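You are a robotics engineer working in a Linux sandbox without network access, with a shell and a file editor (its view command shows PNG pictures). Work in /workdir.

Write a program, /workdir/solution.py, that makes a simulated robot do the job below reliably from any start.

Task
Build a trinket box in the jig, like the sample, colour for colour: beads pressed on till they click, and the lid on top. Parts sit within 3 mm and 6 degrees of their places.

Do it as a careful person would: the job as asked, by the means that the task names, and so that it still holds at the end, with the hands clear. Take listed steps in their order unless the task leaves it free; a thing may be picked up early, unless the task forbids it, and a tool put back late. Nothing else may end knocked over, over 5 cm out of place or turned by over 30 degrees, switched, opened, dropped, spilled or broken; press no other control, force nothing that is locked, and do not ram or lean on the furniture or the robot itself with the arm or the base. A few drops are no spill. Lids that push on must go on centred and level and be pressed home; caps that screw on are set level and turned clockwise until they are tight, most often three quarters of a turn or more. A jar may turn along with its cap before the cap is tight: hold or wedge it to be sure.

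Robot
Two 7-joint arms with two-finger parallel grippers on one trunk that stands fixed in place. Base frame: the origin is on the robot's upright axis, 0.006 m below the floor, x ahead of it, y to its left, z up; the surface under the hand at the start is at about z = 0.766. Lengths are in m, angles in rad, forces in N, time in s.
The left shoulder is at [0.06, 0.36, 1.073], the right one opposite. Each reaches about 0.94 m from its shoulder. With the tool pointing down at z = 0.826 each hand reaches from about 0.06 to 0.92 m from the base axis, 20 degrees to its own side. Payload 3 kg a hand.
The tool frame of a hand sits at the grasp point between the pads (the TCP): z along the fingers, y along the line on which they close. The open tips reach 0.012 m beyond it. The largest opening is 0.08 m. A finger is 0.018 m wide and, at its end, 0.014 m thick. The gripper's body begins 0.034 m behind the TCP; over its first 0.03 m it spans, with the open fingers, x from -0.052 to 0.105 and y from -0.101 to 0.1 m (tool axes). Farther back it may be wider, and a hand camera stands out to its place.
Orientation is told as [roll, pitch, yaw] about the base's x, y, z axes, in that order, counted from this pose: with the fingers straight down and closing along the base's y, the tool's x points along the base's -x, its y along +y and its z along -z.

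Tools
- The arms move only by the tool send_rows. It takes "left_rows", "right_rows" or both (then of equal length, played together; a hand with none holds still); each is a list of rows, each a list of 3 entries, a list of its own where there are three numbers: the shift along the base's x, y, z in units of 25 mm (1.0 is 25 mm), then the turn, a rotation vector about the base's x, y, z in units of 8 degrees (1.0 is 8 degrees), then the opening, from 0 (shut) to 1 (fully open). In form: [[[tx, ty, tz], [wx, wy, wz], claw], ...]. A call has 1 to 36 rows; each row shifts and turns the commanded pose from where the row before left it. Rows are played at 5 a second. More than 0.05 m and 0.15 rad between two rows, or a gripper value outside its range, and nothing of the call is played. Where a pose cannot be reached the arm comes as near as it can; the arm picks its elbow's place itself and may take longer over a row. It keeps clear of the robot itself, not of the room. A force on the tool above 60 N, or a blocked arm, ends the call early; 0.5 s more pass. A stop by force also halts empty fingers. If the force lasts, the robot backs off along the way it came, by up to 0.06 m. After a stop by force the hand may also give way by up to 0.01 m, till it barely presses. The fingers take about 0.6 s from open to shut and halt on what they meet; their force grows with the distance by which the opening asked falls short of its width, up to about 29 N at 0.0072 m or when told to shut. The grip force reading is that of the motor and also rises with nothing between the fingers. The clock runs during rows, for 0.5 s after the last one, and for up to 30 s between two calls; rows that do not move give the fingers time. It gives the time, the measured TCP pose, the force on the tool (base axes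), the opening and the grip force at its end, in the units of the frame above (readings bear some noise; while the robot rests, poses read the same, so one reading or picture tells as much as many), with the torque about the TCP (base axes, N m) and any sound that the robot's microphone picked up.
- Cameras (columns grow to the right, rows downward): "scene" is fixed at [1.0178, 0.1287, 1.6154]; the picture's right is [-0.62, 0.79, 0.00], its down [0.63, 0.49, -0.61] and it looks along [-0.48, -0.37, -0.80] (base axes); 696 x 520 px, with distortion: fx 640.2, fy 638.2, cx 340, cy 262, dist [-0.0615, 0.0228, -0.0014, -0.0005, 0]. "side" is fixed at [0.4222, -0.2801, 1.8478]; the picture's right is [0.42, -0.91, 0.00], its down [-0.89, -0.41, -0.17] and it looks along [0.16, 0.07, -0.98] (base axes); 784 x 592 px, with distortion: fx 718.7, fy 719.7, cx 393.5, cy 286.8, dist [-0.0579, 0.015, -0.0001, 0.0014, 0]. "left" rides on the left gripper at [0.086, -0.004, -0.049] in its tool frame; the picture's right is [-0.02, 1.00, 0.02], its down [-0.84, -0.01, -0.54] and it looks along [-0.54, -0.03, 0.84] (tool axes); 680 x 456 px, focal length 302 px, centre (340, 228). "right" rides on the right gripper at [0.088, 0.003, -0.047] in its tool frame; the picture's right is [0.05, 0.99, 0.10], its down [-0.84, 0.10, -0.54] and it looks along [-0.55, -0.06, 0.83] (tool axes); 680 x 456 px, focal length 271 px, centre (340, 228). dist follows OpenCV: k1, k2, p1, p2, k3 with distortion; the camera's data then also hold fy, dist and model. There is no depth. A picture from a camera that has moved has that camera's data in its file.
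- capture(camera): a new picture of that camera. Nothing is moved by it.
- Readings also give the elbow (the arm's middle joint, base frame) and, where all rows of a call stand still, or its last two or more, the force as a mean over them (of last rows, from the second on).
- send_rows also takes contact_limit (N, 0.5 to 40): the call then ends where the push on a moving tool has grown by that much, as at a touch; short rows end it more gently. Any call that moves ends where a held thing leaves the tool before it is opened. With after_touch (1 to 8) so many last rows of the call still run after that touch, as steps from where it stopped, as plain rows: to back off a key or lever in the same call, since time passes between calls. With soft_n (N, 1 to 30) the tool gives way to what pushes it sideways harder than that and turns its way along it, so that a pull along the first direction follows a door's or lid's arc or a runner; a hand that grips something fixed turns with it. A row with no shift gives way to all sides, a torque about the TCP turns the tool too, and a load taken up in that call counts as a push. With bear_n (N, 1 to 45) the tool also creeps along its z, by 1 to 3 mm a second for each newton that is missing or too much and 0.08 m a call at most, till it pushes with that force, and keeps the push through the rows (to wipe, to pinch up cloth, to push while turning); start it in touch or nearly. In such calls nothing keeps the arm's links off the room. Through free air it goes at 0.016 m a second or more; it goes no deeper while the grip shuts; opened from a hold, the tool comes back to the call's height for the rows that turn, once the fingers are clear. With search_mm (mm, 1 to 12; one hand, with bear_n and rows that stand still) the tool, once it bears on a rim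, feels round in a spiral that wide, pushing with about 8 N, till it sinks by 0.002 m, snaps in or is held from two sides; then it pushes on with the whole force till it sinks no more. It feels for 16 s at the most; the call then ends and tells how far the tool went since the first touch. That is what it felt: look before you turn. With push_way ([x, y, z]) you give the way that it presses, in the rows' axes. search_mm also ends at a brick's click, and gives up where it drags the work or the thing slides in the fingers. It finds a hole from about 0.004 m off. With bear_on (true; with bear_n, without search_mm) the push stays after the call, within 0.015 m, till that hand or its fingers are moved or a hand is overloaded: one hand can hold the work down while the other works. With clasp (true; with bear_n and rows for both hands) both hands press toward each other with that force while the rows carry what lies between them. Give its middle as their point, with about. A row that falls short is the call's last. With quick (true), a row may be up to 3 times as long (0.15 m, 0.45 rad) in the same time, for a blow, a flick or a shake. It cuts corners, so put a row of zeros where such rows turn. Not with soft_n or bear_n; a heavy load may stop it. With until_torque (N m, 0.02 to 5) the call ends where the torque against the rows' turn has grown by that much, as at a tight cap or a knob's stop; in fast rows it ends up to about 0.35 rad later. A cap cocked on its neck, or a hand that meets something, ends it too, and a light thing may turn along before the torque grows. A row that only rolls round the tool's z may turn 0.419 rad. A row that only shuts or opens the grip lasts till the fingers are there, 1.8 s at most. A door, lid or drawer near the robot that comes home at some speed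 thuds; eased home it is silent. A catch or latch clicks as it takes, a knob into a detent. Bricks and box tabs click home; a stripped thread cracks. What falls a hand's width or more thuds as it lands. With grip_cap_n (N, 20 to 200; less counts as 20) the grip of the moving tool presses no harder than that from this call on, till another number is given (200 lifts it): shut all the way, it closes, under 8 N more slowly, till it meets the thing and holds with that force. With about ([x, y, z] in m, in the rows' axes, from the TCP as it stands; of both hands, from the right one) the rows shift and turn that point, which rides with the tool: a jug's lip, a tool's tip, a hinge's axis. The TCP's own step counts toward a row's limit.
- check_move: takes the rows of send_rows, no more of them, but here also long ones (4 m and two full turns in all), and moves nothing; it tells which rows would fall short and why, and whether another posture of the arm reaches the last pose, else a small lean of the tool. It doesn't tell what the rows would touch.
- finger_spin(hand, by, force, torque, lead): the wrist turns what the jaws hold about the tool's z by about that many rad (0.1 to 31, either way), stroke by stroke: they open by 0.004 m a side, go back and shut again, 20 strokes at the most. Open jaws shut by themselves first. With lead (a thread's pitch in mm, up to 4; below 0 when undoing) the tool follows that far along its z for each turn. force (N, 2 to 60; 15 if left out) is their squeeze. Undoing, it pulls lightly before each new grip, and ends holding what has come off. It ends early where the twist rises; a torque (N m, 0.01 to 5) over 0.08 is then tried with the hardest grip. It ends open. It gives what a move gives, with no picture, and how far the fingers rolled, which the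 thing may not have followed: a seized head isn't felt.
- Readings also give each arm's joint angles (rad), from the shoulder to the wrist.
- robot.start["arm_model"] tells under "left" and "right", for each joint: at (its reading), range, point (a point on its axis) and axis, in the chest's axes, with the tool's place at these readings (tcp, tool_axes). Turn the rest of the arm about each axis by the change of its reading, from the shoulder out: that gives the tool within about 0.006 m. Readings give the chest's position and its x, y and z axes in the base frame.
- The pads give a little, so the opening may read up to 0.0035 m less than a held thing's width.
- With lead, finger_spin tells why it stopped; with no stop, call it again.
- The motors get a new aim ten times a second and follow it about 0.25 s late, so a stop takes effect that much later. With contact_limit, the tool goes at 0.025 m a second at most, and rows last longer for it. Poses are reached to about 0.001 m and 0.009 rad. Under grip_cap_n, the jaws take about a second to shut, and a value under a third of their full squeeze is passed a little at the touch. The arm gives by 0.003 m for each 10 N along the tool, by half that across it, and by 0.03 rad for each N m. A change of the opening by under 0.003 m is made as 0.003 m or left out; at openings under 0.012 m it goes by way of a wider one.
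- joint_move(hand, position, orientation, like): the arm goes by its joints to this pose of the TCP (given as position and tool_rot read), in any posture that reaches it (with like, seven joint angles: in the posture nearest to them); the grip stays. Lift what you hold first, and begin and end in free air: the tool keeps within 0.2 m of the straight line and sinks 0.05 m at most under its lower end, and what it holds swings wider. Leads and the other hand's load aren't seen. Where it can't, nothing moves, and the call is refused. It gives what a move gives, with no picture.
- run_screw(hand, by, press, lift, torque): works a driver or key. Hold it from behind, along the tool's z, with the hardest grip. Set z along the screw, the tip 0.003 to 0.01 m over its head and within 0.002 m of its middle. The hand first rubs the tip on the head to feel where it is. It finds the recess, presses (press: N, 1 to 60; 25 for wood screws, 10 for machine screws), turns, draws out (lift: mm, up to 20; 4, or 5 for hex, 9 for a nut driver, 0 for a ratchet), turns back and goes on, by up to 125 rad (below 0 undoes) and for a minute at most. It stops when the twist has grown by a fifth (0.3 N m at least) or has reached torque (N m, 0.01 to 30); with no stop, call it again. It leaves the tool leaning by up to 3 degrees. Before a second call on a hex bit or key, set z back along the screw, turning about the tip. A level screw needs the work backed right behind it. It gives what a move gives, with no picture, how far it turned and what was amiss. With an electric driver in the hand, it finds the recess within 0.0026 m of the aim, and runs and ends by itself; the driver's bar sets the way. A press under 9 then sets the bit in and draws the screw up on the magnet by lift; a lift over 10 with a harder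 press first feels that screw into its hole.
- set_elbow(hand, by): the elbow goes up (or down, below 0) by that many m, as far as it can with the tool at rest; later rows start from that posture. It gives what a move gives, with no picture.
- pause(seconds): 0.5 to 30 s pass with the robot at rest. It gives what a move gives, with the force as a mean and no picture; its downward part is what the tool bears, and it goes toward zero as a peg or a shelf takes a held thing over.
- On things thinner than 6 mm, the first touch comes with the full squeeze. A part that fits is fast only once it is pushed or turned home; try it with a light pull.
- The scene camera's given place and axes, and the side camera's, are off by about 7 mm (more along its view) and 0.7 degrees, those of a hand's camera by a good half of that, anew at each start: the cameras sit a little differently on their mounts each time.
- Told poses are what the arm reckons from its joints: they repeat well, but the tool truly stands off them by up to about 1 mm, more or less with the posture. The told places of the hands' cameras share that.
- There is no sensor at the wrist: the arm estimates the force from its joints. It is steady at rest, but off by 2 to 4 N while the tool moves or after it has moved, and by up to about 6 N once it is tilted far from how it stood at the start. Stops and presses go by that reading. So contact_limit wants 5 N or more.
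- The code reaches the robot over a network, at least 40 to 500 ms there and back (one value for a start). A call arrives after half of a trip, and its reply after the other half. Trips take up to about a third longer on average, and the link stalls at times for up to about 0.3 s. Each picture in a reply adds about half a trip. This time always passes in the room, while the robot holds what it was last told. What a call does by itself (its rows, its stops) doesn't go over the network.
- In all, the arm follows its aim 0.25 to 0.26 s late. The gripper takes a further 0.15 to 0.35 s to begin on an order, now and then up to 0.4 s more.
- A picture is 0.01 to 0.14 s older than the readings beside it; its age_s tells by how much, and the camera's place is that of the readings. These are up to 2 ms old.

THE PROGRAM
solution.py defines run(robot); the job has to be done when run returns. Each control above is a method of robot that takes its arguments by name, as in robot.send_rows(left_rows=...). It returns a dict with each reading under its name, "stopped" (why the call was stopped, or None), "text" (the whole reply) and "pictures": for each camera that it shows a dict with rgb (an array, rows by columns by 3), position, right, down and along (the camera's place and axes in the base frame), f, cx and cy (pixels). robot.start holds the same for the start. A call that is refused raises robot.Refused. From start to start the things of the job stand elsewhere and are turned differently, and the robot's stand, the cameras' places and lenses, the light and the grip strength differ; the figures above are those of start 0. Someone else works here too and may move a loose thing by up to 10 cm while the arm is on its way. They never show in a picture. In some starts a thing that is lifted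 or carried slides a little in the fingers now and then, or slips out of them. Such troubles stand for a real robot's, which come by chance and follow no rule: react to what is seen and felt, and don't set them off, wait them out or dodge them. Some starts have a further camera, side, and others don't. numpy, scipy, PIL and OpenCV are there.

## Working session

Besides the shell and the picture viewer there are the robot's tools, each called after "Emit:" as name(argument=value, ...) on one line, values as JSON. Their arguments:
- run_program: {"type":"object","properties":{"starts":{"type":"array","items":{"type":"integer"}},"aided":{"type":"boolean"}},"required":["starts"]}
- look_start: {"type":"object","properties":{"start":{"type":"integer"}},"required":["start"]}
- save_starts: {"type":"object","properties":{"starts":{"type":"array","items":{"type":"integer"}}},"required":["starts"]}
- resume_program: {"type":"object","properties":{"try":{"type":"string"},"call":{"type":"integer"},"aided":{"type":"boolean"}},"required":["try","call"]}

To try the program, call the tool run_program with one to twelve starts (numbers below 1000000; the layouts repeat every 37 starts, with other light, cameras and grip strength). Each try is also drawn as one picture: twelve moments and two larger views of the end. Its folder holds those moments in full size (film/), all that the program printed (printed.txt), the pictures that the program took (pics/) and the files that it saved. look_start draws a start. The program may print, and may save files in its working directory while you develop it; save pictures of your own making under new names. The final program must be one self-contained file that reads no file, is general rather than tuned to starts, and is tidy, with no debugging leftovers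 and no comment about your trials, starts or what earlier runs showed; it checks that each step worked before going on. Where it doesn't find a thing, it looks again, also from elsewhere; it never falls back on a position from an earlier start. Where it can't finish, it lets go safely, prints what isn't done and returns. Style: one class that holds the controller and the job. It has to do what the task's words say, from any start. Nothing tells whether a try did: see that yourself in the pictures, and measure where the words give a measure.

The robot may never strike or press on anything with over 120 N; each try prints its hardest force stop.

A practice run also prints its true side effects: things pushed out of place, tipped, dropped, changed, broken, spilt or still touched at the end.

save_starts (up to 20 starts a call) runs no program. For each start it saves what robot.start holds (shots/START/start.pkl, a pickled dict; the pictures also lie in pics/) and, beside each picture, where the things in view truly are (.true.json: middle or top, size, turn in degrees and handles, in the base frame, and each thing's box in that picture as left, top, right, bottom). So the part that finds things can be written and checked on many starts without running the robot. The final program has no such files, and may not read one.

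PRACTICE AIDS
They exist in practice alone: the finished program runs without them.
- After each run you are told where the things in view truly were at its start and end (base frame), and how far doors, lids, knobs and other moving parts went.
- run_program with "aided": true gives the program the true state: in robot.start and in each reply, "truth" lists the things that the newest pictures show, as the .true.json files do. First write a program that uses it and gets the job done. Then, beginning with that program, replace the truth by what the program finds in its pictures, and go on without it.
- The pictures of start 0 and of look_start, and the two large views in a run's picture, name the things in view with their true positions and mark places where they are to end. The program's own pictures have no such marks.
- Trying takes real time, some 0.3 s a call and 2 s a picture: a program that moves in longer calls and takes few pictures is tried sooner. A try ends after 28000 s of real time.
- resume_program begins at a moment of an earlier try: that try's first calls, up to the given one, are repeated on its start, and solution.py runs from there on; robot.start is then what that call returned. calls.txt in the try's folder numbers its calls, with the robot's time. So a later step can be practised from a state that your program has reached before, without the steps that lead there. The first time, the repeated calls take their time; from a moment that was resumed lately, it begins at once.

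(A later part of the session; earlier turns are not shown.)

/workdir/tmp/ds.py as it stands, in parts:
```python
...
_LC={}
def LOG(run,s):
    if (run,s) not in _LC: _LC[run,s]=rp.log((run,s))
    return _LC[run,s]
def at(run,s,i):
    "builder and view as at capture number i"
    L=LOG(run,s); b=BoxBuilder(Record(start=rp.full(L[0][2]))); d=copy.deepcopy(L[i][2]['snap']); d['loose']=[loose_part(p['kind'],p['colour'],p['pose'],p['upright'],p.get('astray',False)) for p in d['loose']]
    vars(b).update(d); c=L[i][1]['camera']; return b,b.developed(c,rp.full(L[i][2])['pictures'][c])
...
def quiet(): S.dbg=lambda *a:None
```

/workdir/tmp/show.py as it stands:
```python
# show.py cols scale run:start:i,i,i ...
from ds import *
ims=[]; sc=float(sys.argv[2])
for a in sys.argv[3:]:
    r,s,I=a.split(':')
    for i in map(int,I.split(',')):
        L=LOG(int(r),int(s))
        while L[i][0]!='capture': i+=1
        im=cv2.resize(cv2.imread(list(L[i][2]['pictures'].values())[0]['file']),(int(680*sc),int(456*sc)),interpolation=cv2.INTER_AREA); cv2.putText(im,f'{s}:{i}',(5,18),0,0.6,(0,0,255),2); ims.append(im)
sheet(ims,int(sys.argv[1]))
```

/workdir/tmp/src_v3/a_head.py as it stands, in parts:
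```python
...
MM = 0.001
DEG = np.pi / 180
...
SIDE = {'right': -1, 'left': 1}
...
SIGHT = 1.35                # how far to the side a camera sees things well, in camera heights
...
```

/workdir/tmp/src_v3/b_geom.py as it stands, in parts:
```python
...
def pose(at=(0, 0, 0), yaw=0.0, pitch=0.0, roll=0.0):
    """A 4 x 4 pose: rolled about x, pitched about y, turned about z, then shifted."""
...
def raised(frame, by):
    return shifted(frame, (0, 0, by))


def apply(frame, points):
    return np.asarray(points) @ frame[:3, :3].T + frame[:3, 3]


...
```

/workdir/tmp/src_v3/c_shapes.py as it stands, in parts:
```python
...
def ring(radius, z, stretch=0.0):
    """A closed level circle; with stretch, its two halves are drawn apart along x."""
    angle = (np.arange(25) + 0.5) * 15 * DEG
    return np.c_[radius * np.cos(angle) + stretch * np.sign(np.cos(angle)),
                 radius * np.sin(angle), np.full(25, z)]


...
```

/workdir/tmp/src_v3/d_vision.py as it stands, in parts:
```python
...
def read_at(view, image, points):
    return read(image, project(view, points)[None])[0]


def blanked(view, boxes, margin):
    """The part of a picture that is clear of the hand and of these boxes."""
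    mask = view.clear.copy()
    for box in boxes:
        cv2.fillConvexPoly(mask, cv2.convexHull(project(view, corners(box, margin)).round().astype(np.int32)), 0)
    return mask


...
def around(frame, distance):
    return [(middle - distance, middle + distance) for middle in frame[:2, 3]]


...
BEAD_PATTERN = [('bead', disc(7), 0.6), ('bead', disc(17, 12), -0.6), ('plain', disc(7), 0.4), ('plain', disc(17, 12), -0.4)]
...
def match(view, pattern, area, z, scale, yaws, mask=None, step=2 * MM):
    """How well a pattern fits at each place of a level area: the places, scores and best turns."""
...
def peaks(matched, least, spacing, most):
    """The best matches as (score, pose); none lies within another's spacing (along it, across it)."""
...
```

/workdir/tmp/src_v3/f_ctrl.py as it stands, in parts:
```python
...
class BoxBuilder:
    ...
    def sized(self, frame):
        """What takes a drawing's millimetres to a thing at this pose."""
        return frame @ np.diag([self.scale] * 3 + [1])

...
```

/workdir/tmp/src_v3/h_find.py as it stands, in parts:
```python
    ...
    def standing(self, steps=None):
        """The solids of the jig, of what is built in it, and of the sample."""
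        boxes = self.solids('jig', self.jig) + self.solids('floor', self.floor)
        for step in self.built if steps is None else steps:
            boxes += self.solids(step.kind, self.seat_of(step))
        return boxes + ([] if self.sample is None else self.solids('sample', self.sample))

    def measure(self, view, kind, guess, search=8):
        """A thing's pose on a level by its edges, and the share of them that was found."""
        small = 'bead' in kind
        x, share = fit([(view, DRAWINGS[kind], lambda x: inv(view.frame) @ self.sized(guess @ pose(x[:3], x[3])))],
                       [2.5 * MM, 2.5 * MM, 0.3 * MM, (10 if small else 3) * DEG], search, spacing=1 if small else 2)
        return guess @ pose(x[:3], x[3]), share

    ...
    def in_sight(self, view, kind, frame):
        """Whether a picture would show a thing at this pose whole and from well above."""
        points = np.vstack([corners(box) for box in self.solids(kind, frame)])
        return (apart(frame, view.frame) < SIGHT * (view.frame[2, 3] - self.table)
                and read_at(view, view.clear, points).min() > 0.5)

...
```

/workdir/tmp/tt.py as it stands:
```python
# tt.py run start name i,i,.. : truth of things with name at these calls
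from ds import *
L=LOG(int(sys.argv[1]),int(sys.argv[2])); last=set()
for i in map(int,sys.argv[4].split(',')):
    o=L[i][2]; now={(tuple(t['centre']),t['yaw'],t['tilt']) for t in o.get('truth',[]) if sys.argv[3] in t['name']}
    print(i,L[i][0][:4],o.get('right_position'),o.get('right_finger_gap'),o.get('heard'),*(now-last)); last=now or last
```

```bash
cd /workdir/tmp && cat > st.py <<'E'
# st.py run start hand i,i : tool state at calls
from ds import *
L=LOG(int(sys.argv[1]),int(sys.argv[2])); h=sys.argv[3]
for i in map(int,sys.argv[4].split(',')):
    o=L[i][2]
    if h+'_position' in o: print(i,o[h+'_position'],np.round(np.degrees(o[h+'_tool_rot'])),o[h+'_ft_force'],o[h+'_torque'],np.round(o[h+'_joint angles'],2),*( [str(o['stopped'])[:int(sys.argv[5])], o['text'][:0]] if len(sys.argv)>5 else []))
E
python3 st.py 14 0 right 123,124,126 330; python3 st.py 14 18 right 91,92,93 400;  python3 st.py 14 17 left 167,169,171,173,174; python3 - <<'E'
from ds import *
L=LOG(14,17); print(L[169][2]['text'][:250])
E
python3 show.py 3 0.62 14:0:125 14:17:170,175 14:18:88,94 14:14:106
```

```text
123 [0.7464, 0.0045, 0.8694] [ 0.  0. -6.] [0.5, 0.9, 1.9] [-0.16, 0.13, 0.18] [ 0.55  0.99 -0.11  1.06  0.1   1.1   0.56] None 
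124 [0.7463, 0.0043, 0.8096] [ 0.  0. -6.] [0.3, 0.3, 2.8] [0.09, 0.11, 0.19] [ 0.55  1.09 -0.1   1.03  0.11  1.02  0.56] None 
126 [0.747, 0.0051, 0.7848] [ 1. -0. -6.] [-1.9, -1.2, 8.2] [0.21, 0.13, 0.22] [ 0.54  1.14 -0.1   1.01  0.11  0.99  0.55] None 
91 [0.6125, -0.0972, 0.8578] [  2.  42. 101.] [-1.8, -1.7, 1.7] [0.09, -0.06, 0.04] [ 0.84  0.69 -0.27  1.69 -0.5   1.19 -0.85] None 
92 [0.6125, -0.0972, 0.8578] [  2.  42. 101.] [-1.8, -1.5, 1.9] [0.08, -0.07, 0.05] [ 0.84  0.69 -0.27  1.69 -0.5   1.19 -0.85] None 
93 [0.5675, -0.2017, 0.8476] [ -4.  34. 148.] [-1.2, -2.2, 0.8] [0.0, -0.03, 0.01] [ 0.77  0.35 -0.49  2.35 -1.44  0.25 -0.88] stopped in row 13 (right hand): the force on the tool passed its limit at 64 N (the readings are from after the stop); the commanded pose is now the measured one 
167 [0.7937, 0.0388, 0.8554] [  -0.   20. -175.] [2.2, 3.0, -1.8] [-0.32, 0.26, -0.07] [ 2.86 -1.63 -1.59  1.23 -1.92  1.36 -2.07]
169 [0.7936, 0.0388, 0.8553] [   0.   21. -174.] [2.5, 2.4, -1.7] [-0.23, 0.29, -0.04] [ 2.86 -1.63 -1.59  1.24 -1.93  1.36 -2.05]
171 [0.7938, 0.0401, 0.8564] [  -0.   20. -174.] [2.2, 3.4, -1.6] [-0.38, 0.29, -0.01] [ 2.86 -1.62 -1.59  1.23 -1.92  1.37 -2.06]
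173 [0.7936, 0.0399, 0.8542] [  -0.   20. -174.] [0.4, 2.7, 1.1] [-0.31, 0.22, -0.09] [ 2.86 -1.65 -1.56  1.23 -1.96  1.38 -2.06]
174 [0.7938, 0.04, 0.8514] [  -0.   20. -174.] [0.3, 1.9, 0.0] [-0.23, 0.11, -0.07] [ 2.86 -1.65 -1.57  1.23 -1.95  1.38 -2.06]
clock: 431.6
left_position: [0.7936, 0.0388, 0.8553]
left_tool_rot: [0.0, 0.358, -3.042]
left_ft_force: [2.5, 2.4, -1.7]
left_mean force: [2.43, 2.35, -1.67]
left_torque: [-0.23, 0.29, -0.04]
left_finger_gap: 0.0129
left_finger_force: 34.2
left_joint
```

View /workdir/tmp/m.png

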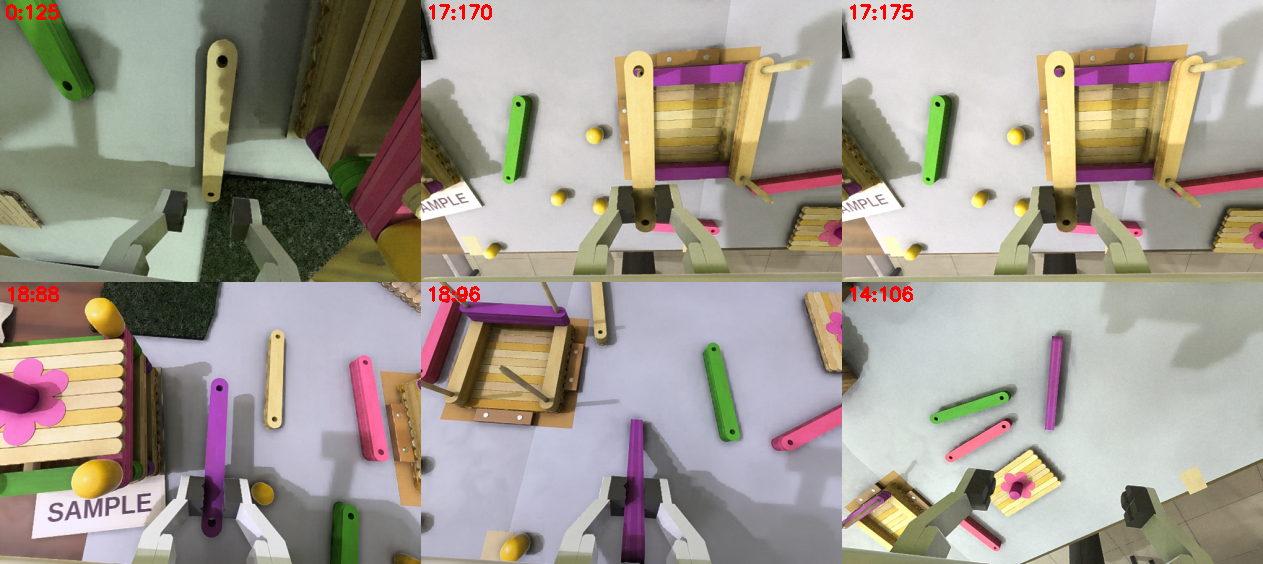

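```bash
cd /workdir/tmp && cat > t36.py <<'E'
from ds import *
from ds import _LC
L=LOG(14,17); print([j['range'] for j in L[0][2]['arm_model']['left']['joints']] if 'joints' in L[0][2]['arm_model']['left'] else L[0][2]['arm_model']['left'].keys())
last=None
for i,l in enumerate(L[:170]):
    q=l[2].get('left_joint angles')
    if q and (last is None or abs(q[2]-last[2])>0.45): print(i,np.round(q,1),np.round(l[2]['left_position'],2),np.round(np.degrees(l[2]['left_tool_rot']))); last=q
for s in (0,1,3,4,7,10,11,12,14,17,18,19):
    L=LOG(14,s); print(s,*[h[0]+str(np.round([f([l[2][h+'_joint angles'][k] for l in L if h+'_joint angles' in l[2]]) for k in (0,2,4,5) for f in (min,max)],1).tolist()) for h in SIDE]); del _LC[14,s]
E
python3 t36.py
```

```text
dict_keys(['at', 'range', 'point', 'axis', 'slides', 'tcp', 'tool_axes'])
0 [ 0.1 -0.3  0.1  2.6  0.   0.8  0.2] [0.47 0.27 1.  ] [0. 0. 0.]
22 [ 0.4  0.8 -0.4  1.3  0.2  1.1  1.9] [0.79 0.27 0.91] [  0.  -8. 107.]
47 [ 1.1  0.7 -0.9  2.2 -0.5  0.1 -1.6] [0.66 0.19 0.87] [   0.   38. -151.]
54 [ 0.7  0.7 -0.3  1.9  0.2  0.1 -0.9] [0.74 0.13 0.86] [ 25. -13. -69.]
59 [ 1.   0.7 -0.8  1.5  0.6  1.1  1.1] [0.71 0.1  0.96] [-0. -0. 61.]
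142 [ 2.9 -1.3 -2.   1.1 -1.4  1.5 -1.1] [0.8 0.2 0.9] [   0.   18. -103.]
0 r[-0.6, 1.2, -0.9, 0.5, -2.2, 1.0, 0.0, 1.7] l[0.3, 0.8, -0.6, 0.5, -1.1, 0.1, 0.2, 1.6]
1 r[-0.3, 1.9, -2.2, 0.4, -1.9, 1.7, -0.0, 1.9] l[0.2, 0.7, -0.5, 0.5, -1.0, 0.1, 0.3, 1.6]
3 r[-0.1, 0.4, -0.4, 0.3, -1.1, 0.5, 0.0, 1.5] l[0.1, 0.6, -0.4, 0.5, -1.0, 0.1, 0.4, 1.7]
4 r[-0.4, 0.6, -0.4, 0.5, -1.1, 0.8, -0.2, 1.6] l[-0.0, 0.7, -0.7, 0.5, -1.0, 0.9, 0.3, 1.6]
7 r[-0.5, 0.8, -0.4, 0.5, -1.8, 0.4, -0.0, 1.6] l[0.4, 0.7, -0.6, 0.4, -1.0, 0.2, 0.3, 1.6]
10 r[-0.2, 0.7, -0.3, 0.7, -2.0, 0.6, 0.0, 1.6] l[0.3, 0.7, -0.6, 0.4, -1.0, 0.2, 0.2, 1.5]
11 r[-0.2, 0.7, -0.7, 0.3, -0.9, 1.0, 0.0, 1.6] l[-2.3, 0.6, -0.2, 2.2, -1.3, 0.2, 0.4, 1.7]
12 r[-1.3, 0.7, -0.8, 1.4, -1.6, 0.6, 0.0, 1.9] l[0.2, 0.7, -0.5, 0.5, -0.8, 0.1, 0.5, 1.6]
14 r[-0.6, 0.3, -0.1, 0.6, -1.3, 0.5, 0.1, 1.5] l[0.3, 0.6, -0.5, 0.4, -0.9, 0.2, 0.3, 1.7]
17 r[-0.4, 0.5, -0.3, 0.7, -1.0, 0.8, 0.2, 1.7] l[0.1, 2.9, -2.1, 0.4, -2.0, 1.5, -0.0, 1.7]
18 r[-1.0, 1.6, -1.4, 1.3, -2.9, 1.2, 0.0, 1.7] l[0.4, 1.1, -0.8, 0.4, -1.1, 0.2, 0.1, 1.5]
19 r[-0.5, 1.3, -1.1, 0.6, -1.3, 0.9, 0.0, 1.8] l[-0.5, 0.5, -0.2, 0.6, -1.2, 0.0, 0.5, 1.6]
```

```bash
cd /workdir && F='floor|hover|aim off|entered|lowered'; echo == 4; grep -v -E "$F" runs/014_start4/dbg.txt | grep -m1 -A17 DROP | cut -c1-120; echo == 11;  grep -v -E "$F" runs/014_start11/dbg.txt | grep -m1 -A13 DROP | cut -c1-120
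```

```text
== 4
[56] DROP 0 purple bar [37.0, -71.0, 98.0]
[56] MISHAP the right arm was stopped: dropped
[64] plan 0 purple bar fit right (10, 2, 19, 0) 3.3 [0.8371, -0.1629] True False True
[69] gap 0.0123 tool err [0.2164, 0.4647, -0.1709]
[71] in hand 0.38 [-0.2, 1.77, 2.07] [-0.11, 3.09, -0.76]
[73] in hand 0.36 [0.06, 1.84, 1.94] [-0.13, 3.1, -0.8]
[75] in hand 0.44 [2.67, 1.67, 2.34] [-0.06, 4.1, -0.94]
[78] in hand 0.38 [-0.91, 1.84, 2.44] [-0.12, 3.06, -0.94]
[80] in hand 0.35 [-0.14, 1.93, 1.93] [-0.12, 2.98, -0.94]
[82] in hand 0.37 [-0.89, 1.92, 2.25] [-0.12, 2.83, -0.98]
[85] in hand 0.44 [2.52, 1.75, 2.31] [-0.08, 3.75, -1.16]
[87] in hand 0.36 [-0.96, 1.93, 2.47] [-0.13, 3.04, -0.97]
[89] in hand 0.41 [2.55, 1.78, 2.29] [-0.1, 3.93, -1.14]
[92] in hand 0.44 [1.22, 1.83, 2.43] [-0.13, 2.86, -1.29]
[94] in hand 0.4 [0.03, 1.86, 2.77] [-0.1, 2.44, -1.21]
[96] in hand 0.41 [-0.08, 1.83, 2.98] [-0.02, 2.56, -1.32]
[99] in hand 0.38 [-0.15, 1.98, 2.11] [-0.1, 3.07, -1.16]
[103] seated 0.42 [1.6, 0.8, 0.0] 3.2
== 11
[165] DROP 4 green bar [24.0, 53.0, 108.0]
[165] MISHAP the right arm was stopped: dropped
[169] seated 0.39 [1.0, 4.5, -0.0] -0.0
[171] seated 0.28 [1.2, -1.8, 0.0] 0.7
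[173] seated 0.33 [-0.1, 1.5, -0.1] -0.3
[181] stray bar green 0.9379000067710876 [0.8639, -0.1193, 0.794] 88.2439 21.4806
[181] plan 4 green bar stroke right False 31.4 [0.864, -0.117] True True False
[186] stroke [0.5, 0.1, 4.2] [-1.9, -0.5, 6.1]
[187] stroke [0.9, -0.1, 2.3] [-2.9, 1.3, 3.0]
[188] stroke [0.5, -0.2, 2.4] [-2.7, 0.5, 4.7]
[191] plan 4 green bar lay right (-15, 2, 8, 0) 6.8 [0.8592, -0.4722] True False False
[196] gap 0.0118 tool err [0.007, -0.4769, -0.4593]
[198] in hand 0.87 [0.41, -0.79, 0.27] [-0.0, -0.31, -0.01]
[200] in hand 0.94 [-0.15, -0.02, 0.03] [-0.05, 0.12, 0.04]
```

```bash
cd /workdir && grep -E "plan|stray|MISHAP" runs/014_start11/dbg.txt | sed -n '9,17p' | cut -c1-120;  grep -E "plan|stray|MISHAP" runs/014_start4/dbg.txt | sed -n '4,11p' | cut -c1-120; cd tmp; python3 tt.py 14 4 purple 64 | cut -c1-200;  python3 tt.py 14 11 green 181 | cut -c1-200; python3 - <<'E'
from ds import *
L=LOG(14,11); print(L[0][2]['arm_model']['left']['range']); last=None
for i,l in enumerate(L):
    for t in l[2].get('truth',[]):
        if 'floor' in t['name'] and (last is None or norm(np.subtract(last,t['centre']))>0.01): print(i,t['centre'],t['yaw']); last=t['centre']
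L=LOG(14,17)
for i in (139,140,141,142): print(i,L[i][0],[len(v) for k,v in L[i][1].items() if 'rows' in k],L[i][2].get('clock'),L[i][2].get('left_joint angles'),L[i][2]['text'].split('chest axes')[-1][70:330])
E
python3 show.py 3 0.5 14:4:64,71 14:11:171
```

```text
[181] stray bar green 0.9379000067710876 [0.8639, -0.1193, 0.794] 88.2439 21.4806
[181] plan 4 green bar stroke right False 31.4 [0.864, -0.117] True True False
[191] plan 4 green bar lay right (-15, 2, 8, 0) 6.8 [0.8592, -0.4722] True False False
[205] plan 4 green bar fit right (10, 2, 8, 0) 0.0 [0.7407, -0.4685] True False True
[227] MISHAP the bar is not in its place
[236] stray bar green 0.9575999975204468 [0.8167, -0.1293, 0.7683] 75.7266 0.6555
[250] stray bar green 0.7875999808311462 [0.9392, -0.1809, 0.7973] 62.9346 21.4201
[250] plan 4 green bar stroke right False 25.4 [0.9403, -0.1788] True True False
[273] stray bar green 0.9383000135421753 [0.889, -0.2813, 0.7956] 59.7402 20.738
[107] MISHAP the bar is not in its place
[122] stray bar purple 0.9343000054359436 [0.8467, -0.0913, 0.8325] 97.613 5.7699
[122] plan 0 purple bar stroke right False 22.9 [0.8466, -0.0907] True True False
[133] plan 0 purple bar lay right (38, 2, 8, 0) 11.1 [0.8869, -0.3161] True False False
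[148] plan 0 purple bar fit right (10, 2, 8, 0) 0.0 [0.8185, -0.3238] True False True
[180] MISHAP the bar is not in its place
[195] stray bar purple 0.8500000238418579 [0.8495, -0.0913, 0.8183] 95.626 1.8268
[203] stray bar purple 0.7145000100135803 [0.8355, -0.0929, 0.7862] 108.6519 0.8482
64 capt None None None ((0.887, -0.316, 0.764), -102.0, 0) ((0.839, -0.162, 0.776), 99.0, 14)
181 capt None None None ((0.859, -0.473, 0.765), -152.0, 0) ((0.864, -0.12, 0.792), 89.0, 25)
[[-2.86234, 2.86234], [-1.72788, 1.72788], [-2.86234, 2.86234], [0.10472, 3.03687], [-2.86234, 2.86234], [-0.57596, 3.12414], [-3.64774, 2.07694]]
2 [0.833, -0.13, 0.795] -91.0
187 [0.858, -0.149, 0.818] -101.0
188 [0.893, -0.195, 0.818] -101.0
189 [0.889, -0.199, 0.799] -98.0
213 [0.906, -0.181, 0.799] -114.0
256 [0.879, -0.227, 0.798] -119.0
257 [0.856, -0.278, 0.795] -122.0
279 [0.846, -0.303, 0.795] -129.0
280 [0.834, -0.351, 0.795] -154.0
139 send_rows [6] 358.1 [0.742, -1.004, -0.862, 2.747, -0.735, 1.285, 0.436] 
140 capture [] None None 
141 send_rows [30] 367.2 [0.74, -1.002, -0.862, 2.747, -0.735, 1.285, 0.436] 
142 send_rows [19] 371.6 [2.855, -1.255, -1.979, 1.079, -1.37, 1.527, -1.077] 
```

View /workdir/tmp/m.png

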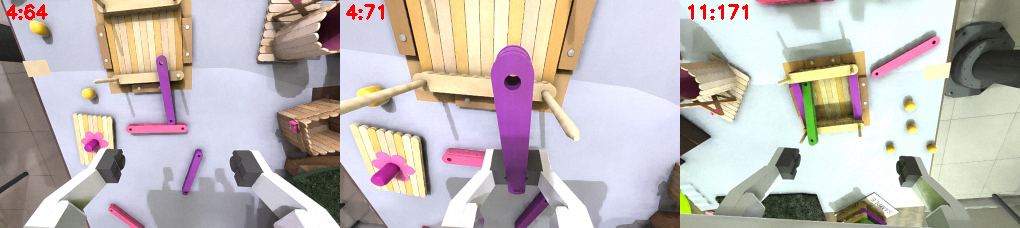

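```bash
cd /workdir
cd tmp && cat > t37.py <<'E'
from ds import *
from ds import _LC
quiet(); R=[]
for s,I in ((12,(16,18,20,285,287,289,291,293,295,306)),(19,(20,60,62,263,333,335,337,339,353)),(1,(18,20,275,1252,1294,1254,1256)),(3,(17,19)),(11,(15,17,19,238)),(14,(63,154)),(18,(208,1233,1289)),(0,(582,609)),(4,(46,))):
    L=LOG(14,s)
    for i in I:
        if 'snap' not in L[i][2]: continue
        b,v=at(14,s,i); area=around(v.frame,SIGHT*(v.frame[2,3]-b.table)+0.07)
        for sc,g in peaks(match(v,BEAD_PATTERN,area,b.table+9*b.scale,b.scale,[0],blanked(v,b.standing(),MM)),0.5,(0.013,0.013),7):
            g=raised(g,-9*b.scale)
            if not b.in_sight(v,'bead',g): continue
            a,sh=b.measure(v,'bead',g); ly=max(b.measure(v,'lying bead',g@pose(yaw=y*DEG),5)[1] for y in range(0,360,30))
            t=[t for t in L[i][2]['truth'] if 'bead' in t['name'] and norm(g[:2,3]-t['centre'][:2])<0.008 and t['centre'][2]<b.table+0.015]
            pa=read_at(v,v.colours['paper'],apply(b.sized(g),ring(16,9))).mean()
            R.append(('P' if not t else 'L' if t[0]['tilt']>20 else 'U',sc,max(sh,ly),pa))
    del _LC[14,s]
for k in 'ULP':
    A=np.array([r[1:] for r in R if r[0]==k]); print(k,len(A),'score',np.percentile(A[:,0],(0,10,50,90,100)),'share',np.percentile(A[:,1],(0,10,50,90,100)),'paper',np.percentile(A[:,2],(0,10,50,90,100)))
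print(np.array([r[1:] for r in R if r[0]=='P' and r[1]+r[2]>1.25]).T); print(np.array([r[1:] for r in R if r[0]!='P' and r[1]+r[2]<1.55]).T)
E
python3 t37.py
```

```text
U 62 score [0.73 0.79 0.9  0.99 1.  ] share [0.77 0.93 0.98 0.99 0.99] paper [0.52 0.76 1.   1.   1.  ]
L 13 score [0.77 0.87 0.91 0.98 0.98] share [0.72 0.81 0.9  0.95 0.97] paper [0.19 0.4  0.61 0.98 1.  ]
P 52 score [0.5  0.51 0.63 0.77 0.86] share [0.47 0.52 0.63 0.68 0.78] paper [0.   0.   0.25 0.7  0.8 ]
[[0.73 0.76 0.7  0.77 0.77 0.64 0.65 0.71 0.86 0.72 0.63 0.62 0.68 0.68 0.64 0.64 0.55 0.63 0.53 0.67 0.77 0.78 0.82 0.86]
 [0.53 0.67 0.63 0.65 0.59 0.65 0.62 0.6  0.59 0.67 0.65 0.7  0.64 0.63 0.67 0.67 0.78 0.69 0.72 0.63 0.59 0.58 0.58 0.68]
 [0.18 0.01 0.23 0.24 0.51 0.78 0.   0.65 0.71 0.28 0.56 0.63 0.   0.7  0.42 0.   0.12 0.26 0.   0.38 0.68 0.69 0.67 0.7 ]]
[]
```

```bash
cd /workdir && wc -l src/*.py && cat src/a_head.py src/b_geom.py
```

```text
   60 src/a_head.py
   61 src/b_geom.py
  109 src/c_shapes.py
  284 src/d_vision.py
   37 src/dev.py
  134 src/e_arm.py
  205 src/f_ctrl.py
   47 src/g_calib.py
  206 src/h_find.py
  204 src/i_plan.py
  229 src/j_work.py
  163 src/m_job.py
 1739 total
"""Build the trinket box in the jig: bars on the dowels in the sample's order, beads, lid.

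Things are found by colour and measured by fitting their edges in the hand cameras' pictures.
The hand cameras are first calibrated on the jig, which also gives the table's height and the
size of the kit. Lengths are in metres, except in the kit's drawings, which are in millimetres.
"""
from collections import Counter
from itertools import permutations, product
from types import SimpleNamespace as Record

import cv2
import numpy as np
from numpy.linalg import inv, norm
from scipy.ndimage import gaussian_filter1d, maximum_filter1d
from scipy.optimize import least_squares
from scipy.spatial import cKDTree
from scipy.spatial.transform import Rotation

MM = 0.001
DEG = np.pi / 180

# The robot.
SIDE = {'right': -1, 'left': 1}
ARM_LENGTH = 0.7185         # shoulder to wrist, nearly stretched
WRIST_OFFSET = 0.088        # wrist to the tool's axis
TOOL_LENGTH = 0.207         # wrist to TCP along that axis
TWIST_RANGE = (-3.55, 1.98)  # of the last joint, less a margin
FULL_GAP = 0.08
ROW_SHIFT, ROW_TURN, MAX_ROWS = 0.025, 8 * DEG, 36

# The room.
ROUGH_TABLE = 0.766
WORK_AREA = ((0.36, 1.0), (-0.8, 0.56))
TRAVEL_HEIGHT = 0.135       # of the TCP over the table: clears the dowels and the sample
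CARRY_HEIGHT = 0.033        # of a carried part's underside: clears the loose parts
CLUTTER_HEIGHT = 0.085      # taken for whatever stands behind the jig
BACK = 0.172                # from the jig's middle to the table's back part, where things overhang
PAPER = ((-0.175, 0.06), (-0.36, 0.25))     # where parts may be laid down, from the jig's middle

# The way of working.
SIGHT = 1.35                # how far to the side a camera sees things well, in camera heights
TOUCH = 7                   # newtons that end a guarded move
PRESS = 50                  # newtons on a bead at the most
HOVER = 0.004               # of a part over the dowels' tips, where it is lined up
TIP_DEPTH = 0.004           # how far a tilted bar goes onto the dowels
FEELERS = ((0, 0), (0, 0), (1.3, 0), (-1.3, 0), (0, 1.3), (0, -1.3))   # millimetres aside at which a part is tried on
RELEASE = 0.005             # how much wider than a part the fingers open to let it go
MOST_TRIES = 16             # takings, strokes and looks for one part
DETOUR = 6                  # the cost of laying a part down and taking it anew

# The kit, in millimetres at its nominal size.
COLOURS = ('purple', 'plain', 'green', 'pink')
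WALL_STEPS = 2 * len(COLOURS)
BAR_LENGTH, BAR_WIDTH, BAR_HEIGHT = 114, 14.3, 12
HOLE = 48                   # holes from a bar's middle, dowels from the floor's centre lines
FLOOR_TOP, SILL_TOP, WALL_TOP, DOWEL_TOP = 6, 18, 66, 76.3
BOARD = 72                  # half the side of the jig's board
BEAD_RADIUS, BEAD_HEIGHT = 8.7, 17
LID_WIDTH, LID_CLEAT, LID_TOP, KNOB_RADIUS, KNOB_TOP = 74, 5.2, 9.1, 8.6, 30
CARD = 5                    # thickness of what the sample stands on


# ---------------------------------------------------------------- poses

def pose(at=(0, 0, 0), yaw=0.0, pitch=0.0, roll=0.0):
    """A 4 x 4 pose: rolled about x, pitched about y, turned about z, then shifted."""
    (ca, cb, cc), (sa, sb, sc) = np.cos([yaw, pitch, roll]), np.sin([yaw, pitch, roll])
    return np.array([[ca * cb, ca * sb * sc - sa * cc, ca * sb * cc + sa * sc, at[0]],
                     [sa * cb, sa * sb * sc + ca * cc, sa * sb * cc - ca * sc, at[1]],
                     [-sb, cb * sc, cb * cc, at[2]],
                     [0, 0, 0, 1.0]])


def nudge(step):
    """The pose for a step [x, y, z, roll, pitch, yaw]."""
    return pose(step[:3], step[5], step[4], step[3])


def shifted(frame, by):
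    moved = frame.copy()
    moved[:3, 3] += by
    return moved


def raised(frame, by):
    return shifted(frame, (0, 0, by))


def apply(frame, points):
    return np.asarray(points) @ frame[:3, :3].T + frame[:3, 3]


def yaw_of(frame):
    return np.arctan2(-frame[0, 1], frame[1, 1])


def tilt_of(frame):
    return np.arccos(np.clip(frame[2, 2], -1, 1))


def turn_between(a, b):
    return Rotation.from_matrix(b[:3, :3] @ a[:3, :3].T).as_rotvec()


def apart(a, b):
    """Distance of two poses along the table."""
    return norm(a[:2, 3] - b[:2, 3])


def wrapped(angle, period=2 * np.pi):
    return (angle + period / 2) % period - period / 2


def block(x, y, z, frame=np.eye(4)):
    """A box given by its spans in a frame, as (pose of its middle, half sizes)."""
    spans = np.array([x, y, z], float)
    return frame @ pose(spans.mean(1)), np.ptp(spans, axis=1) / 2


def corners(box, margin=0.0):
    return apply(box[0], (box[1] + margin) * np.array(list(product((-1, 1), repeat=3))))
```

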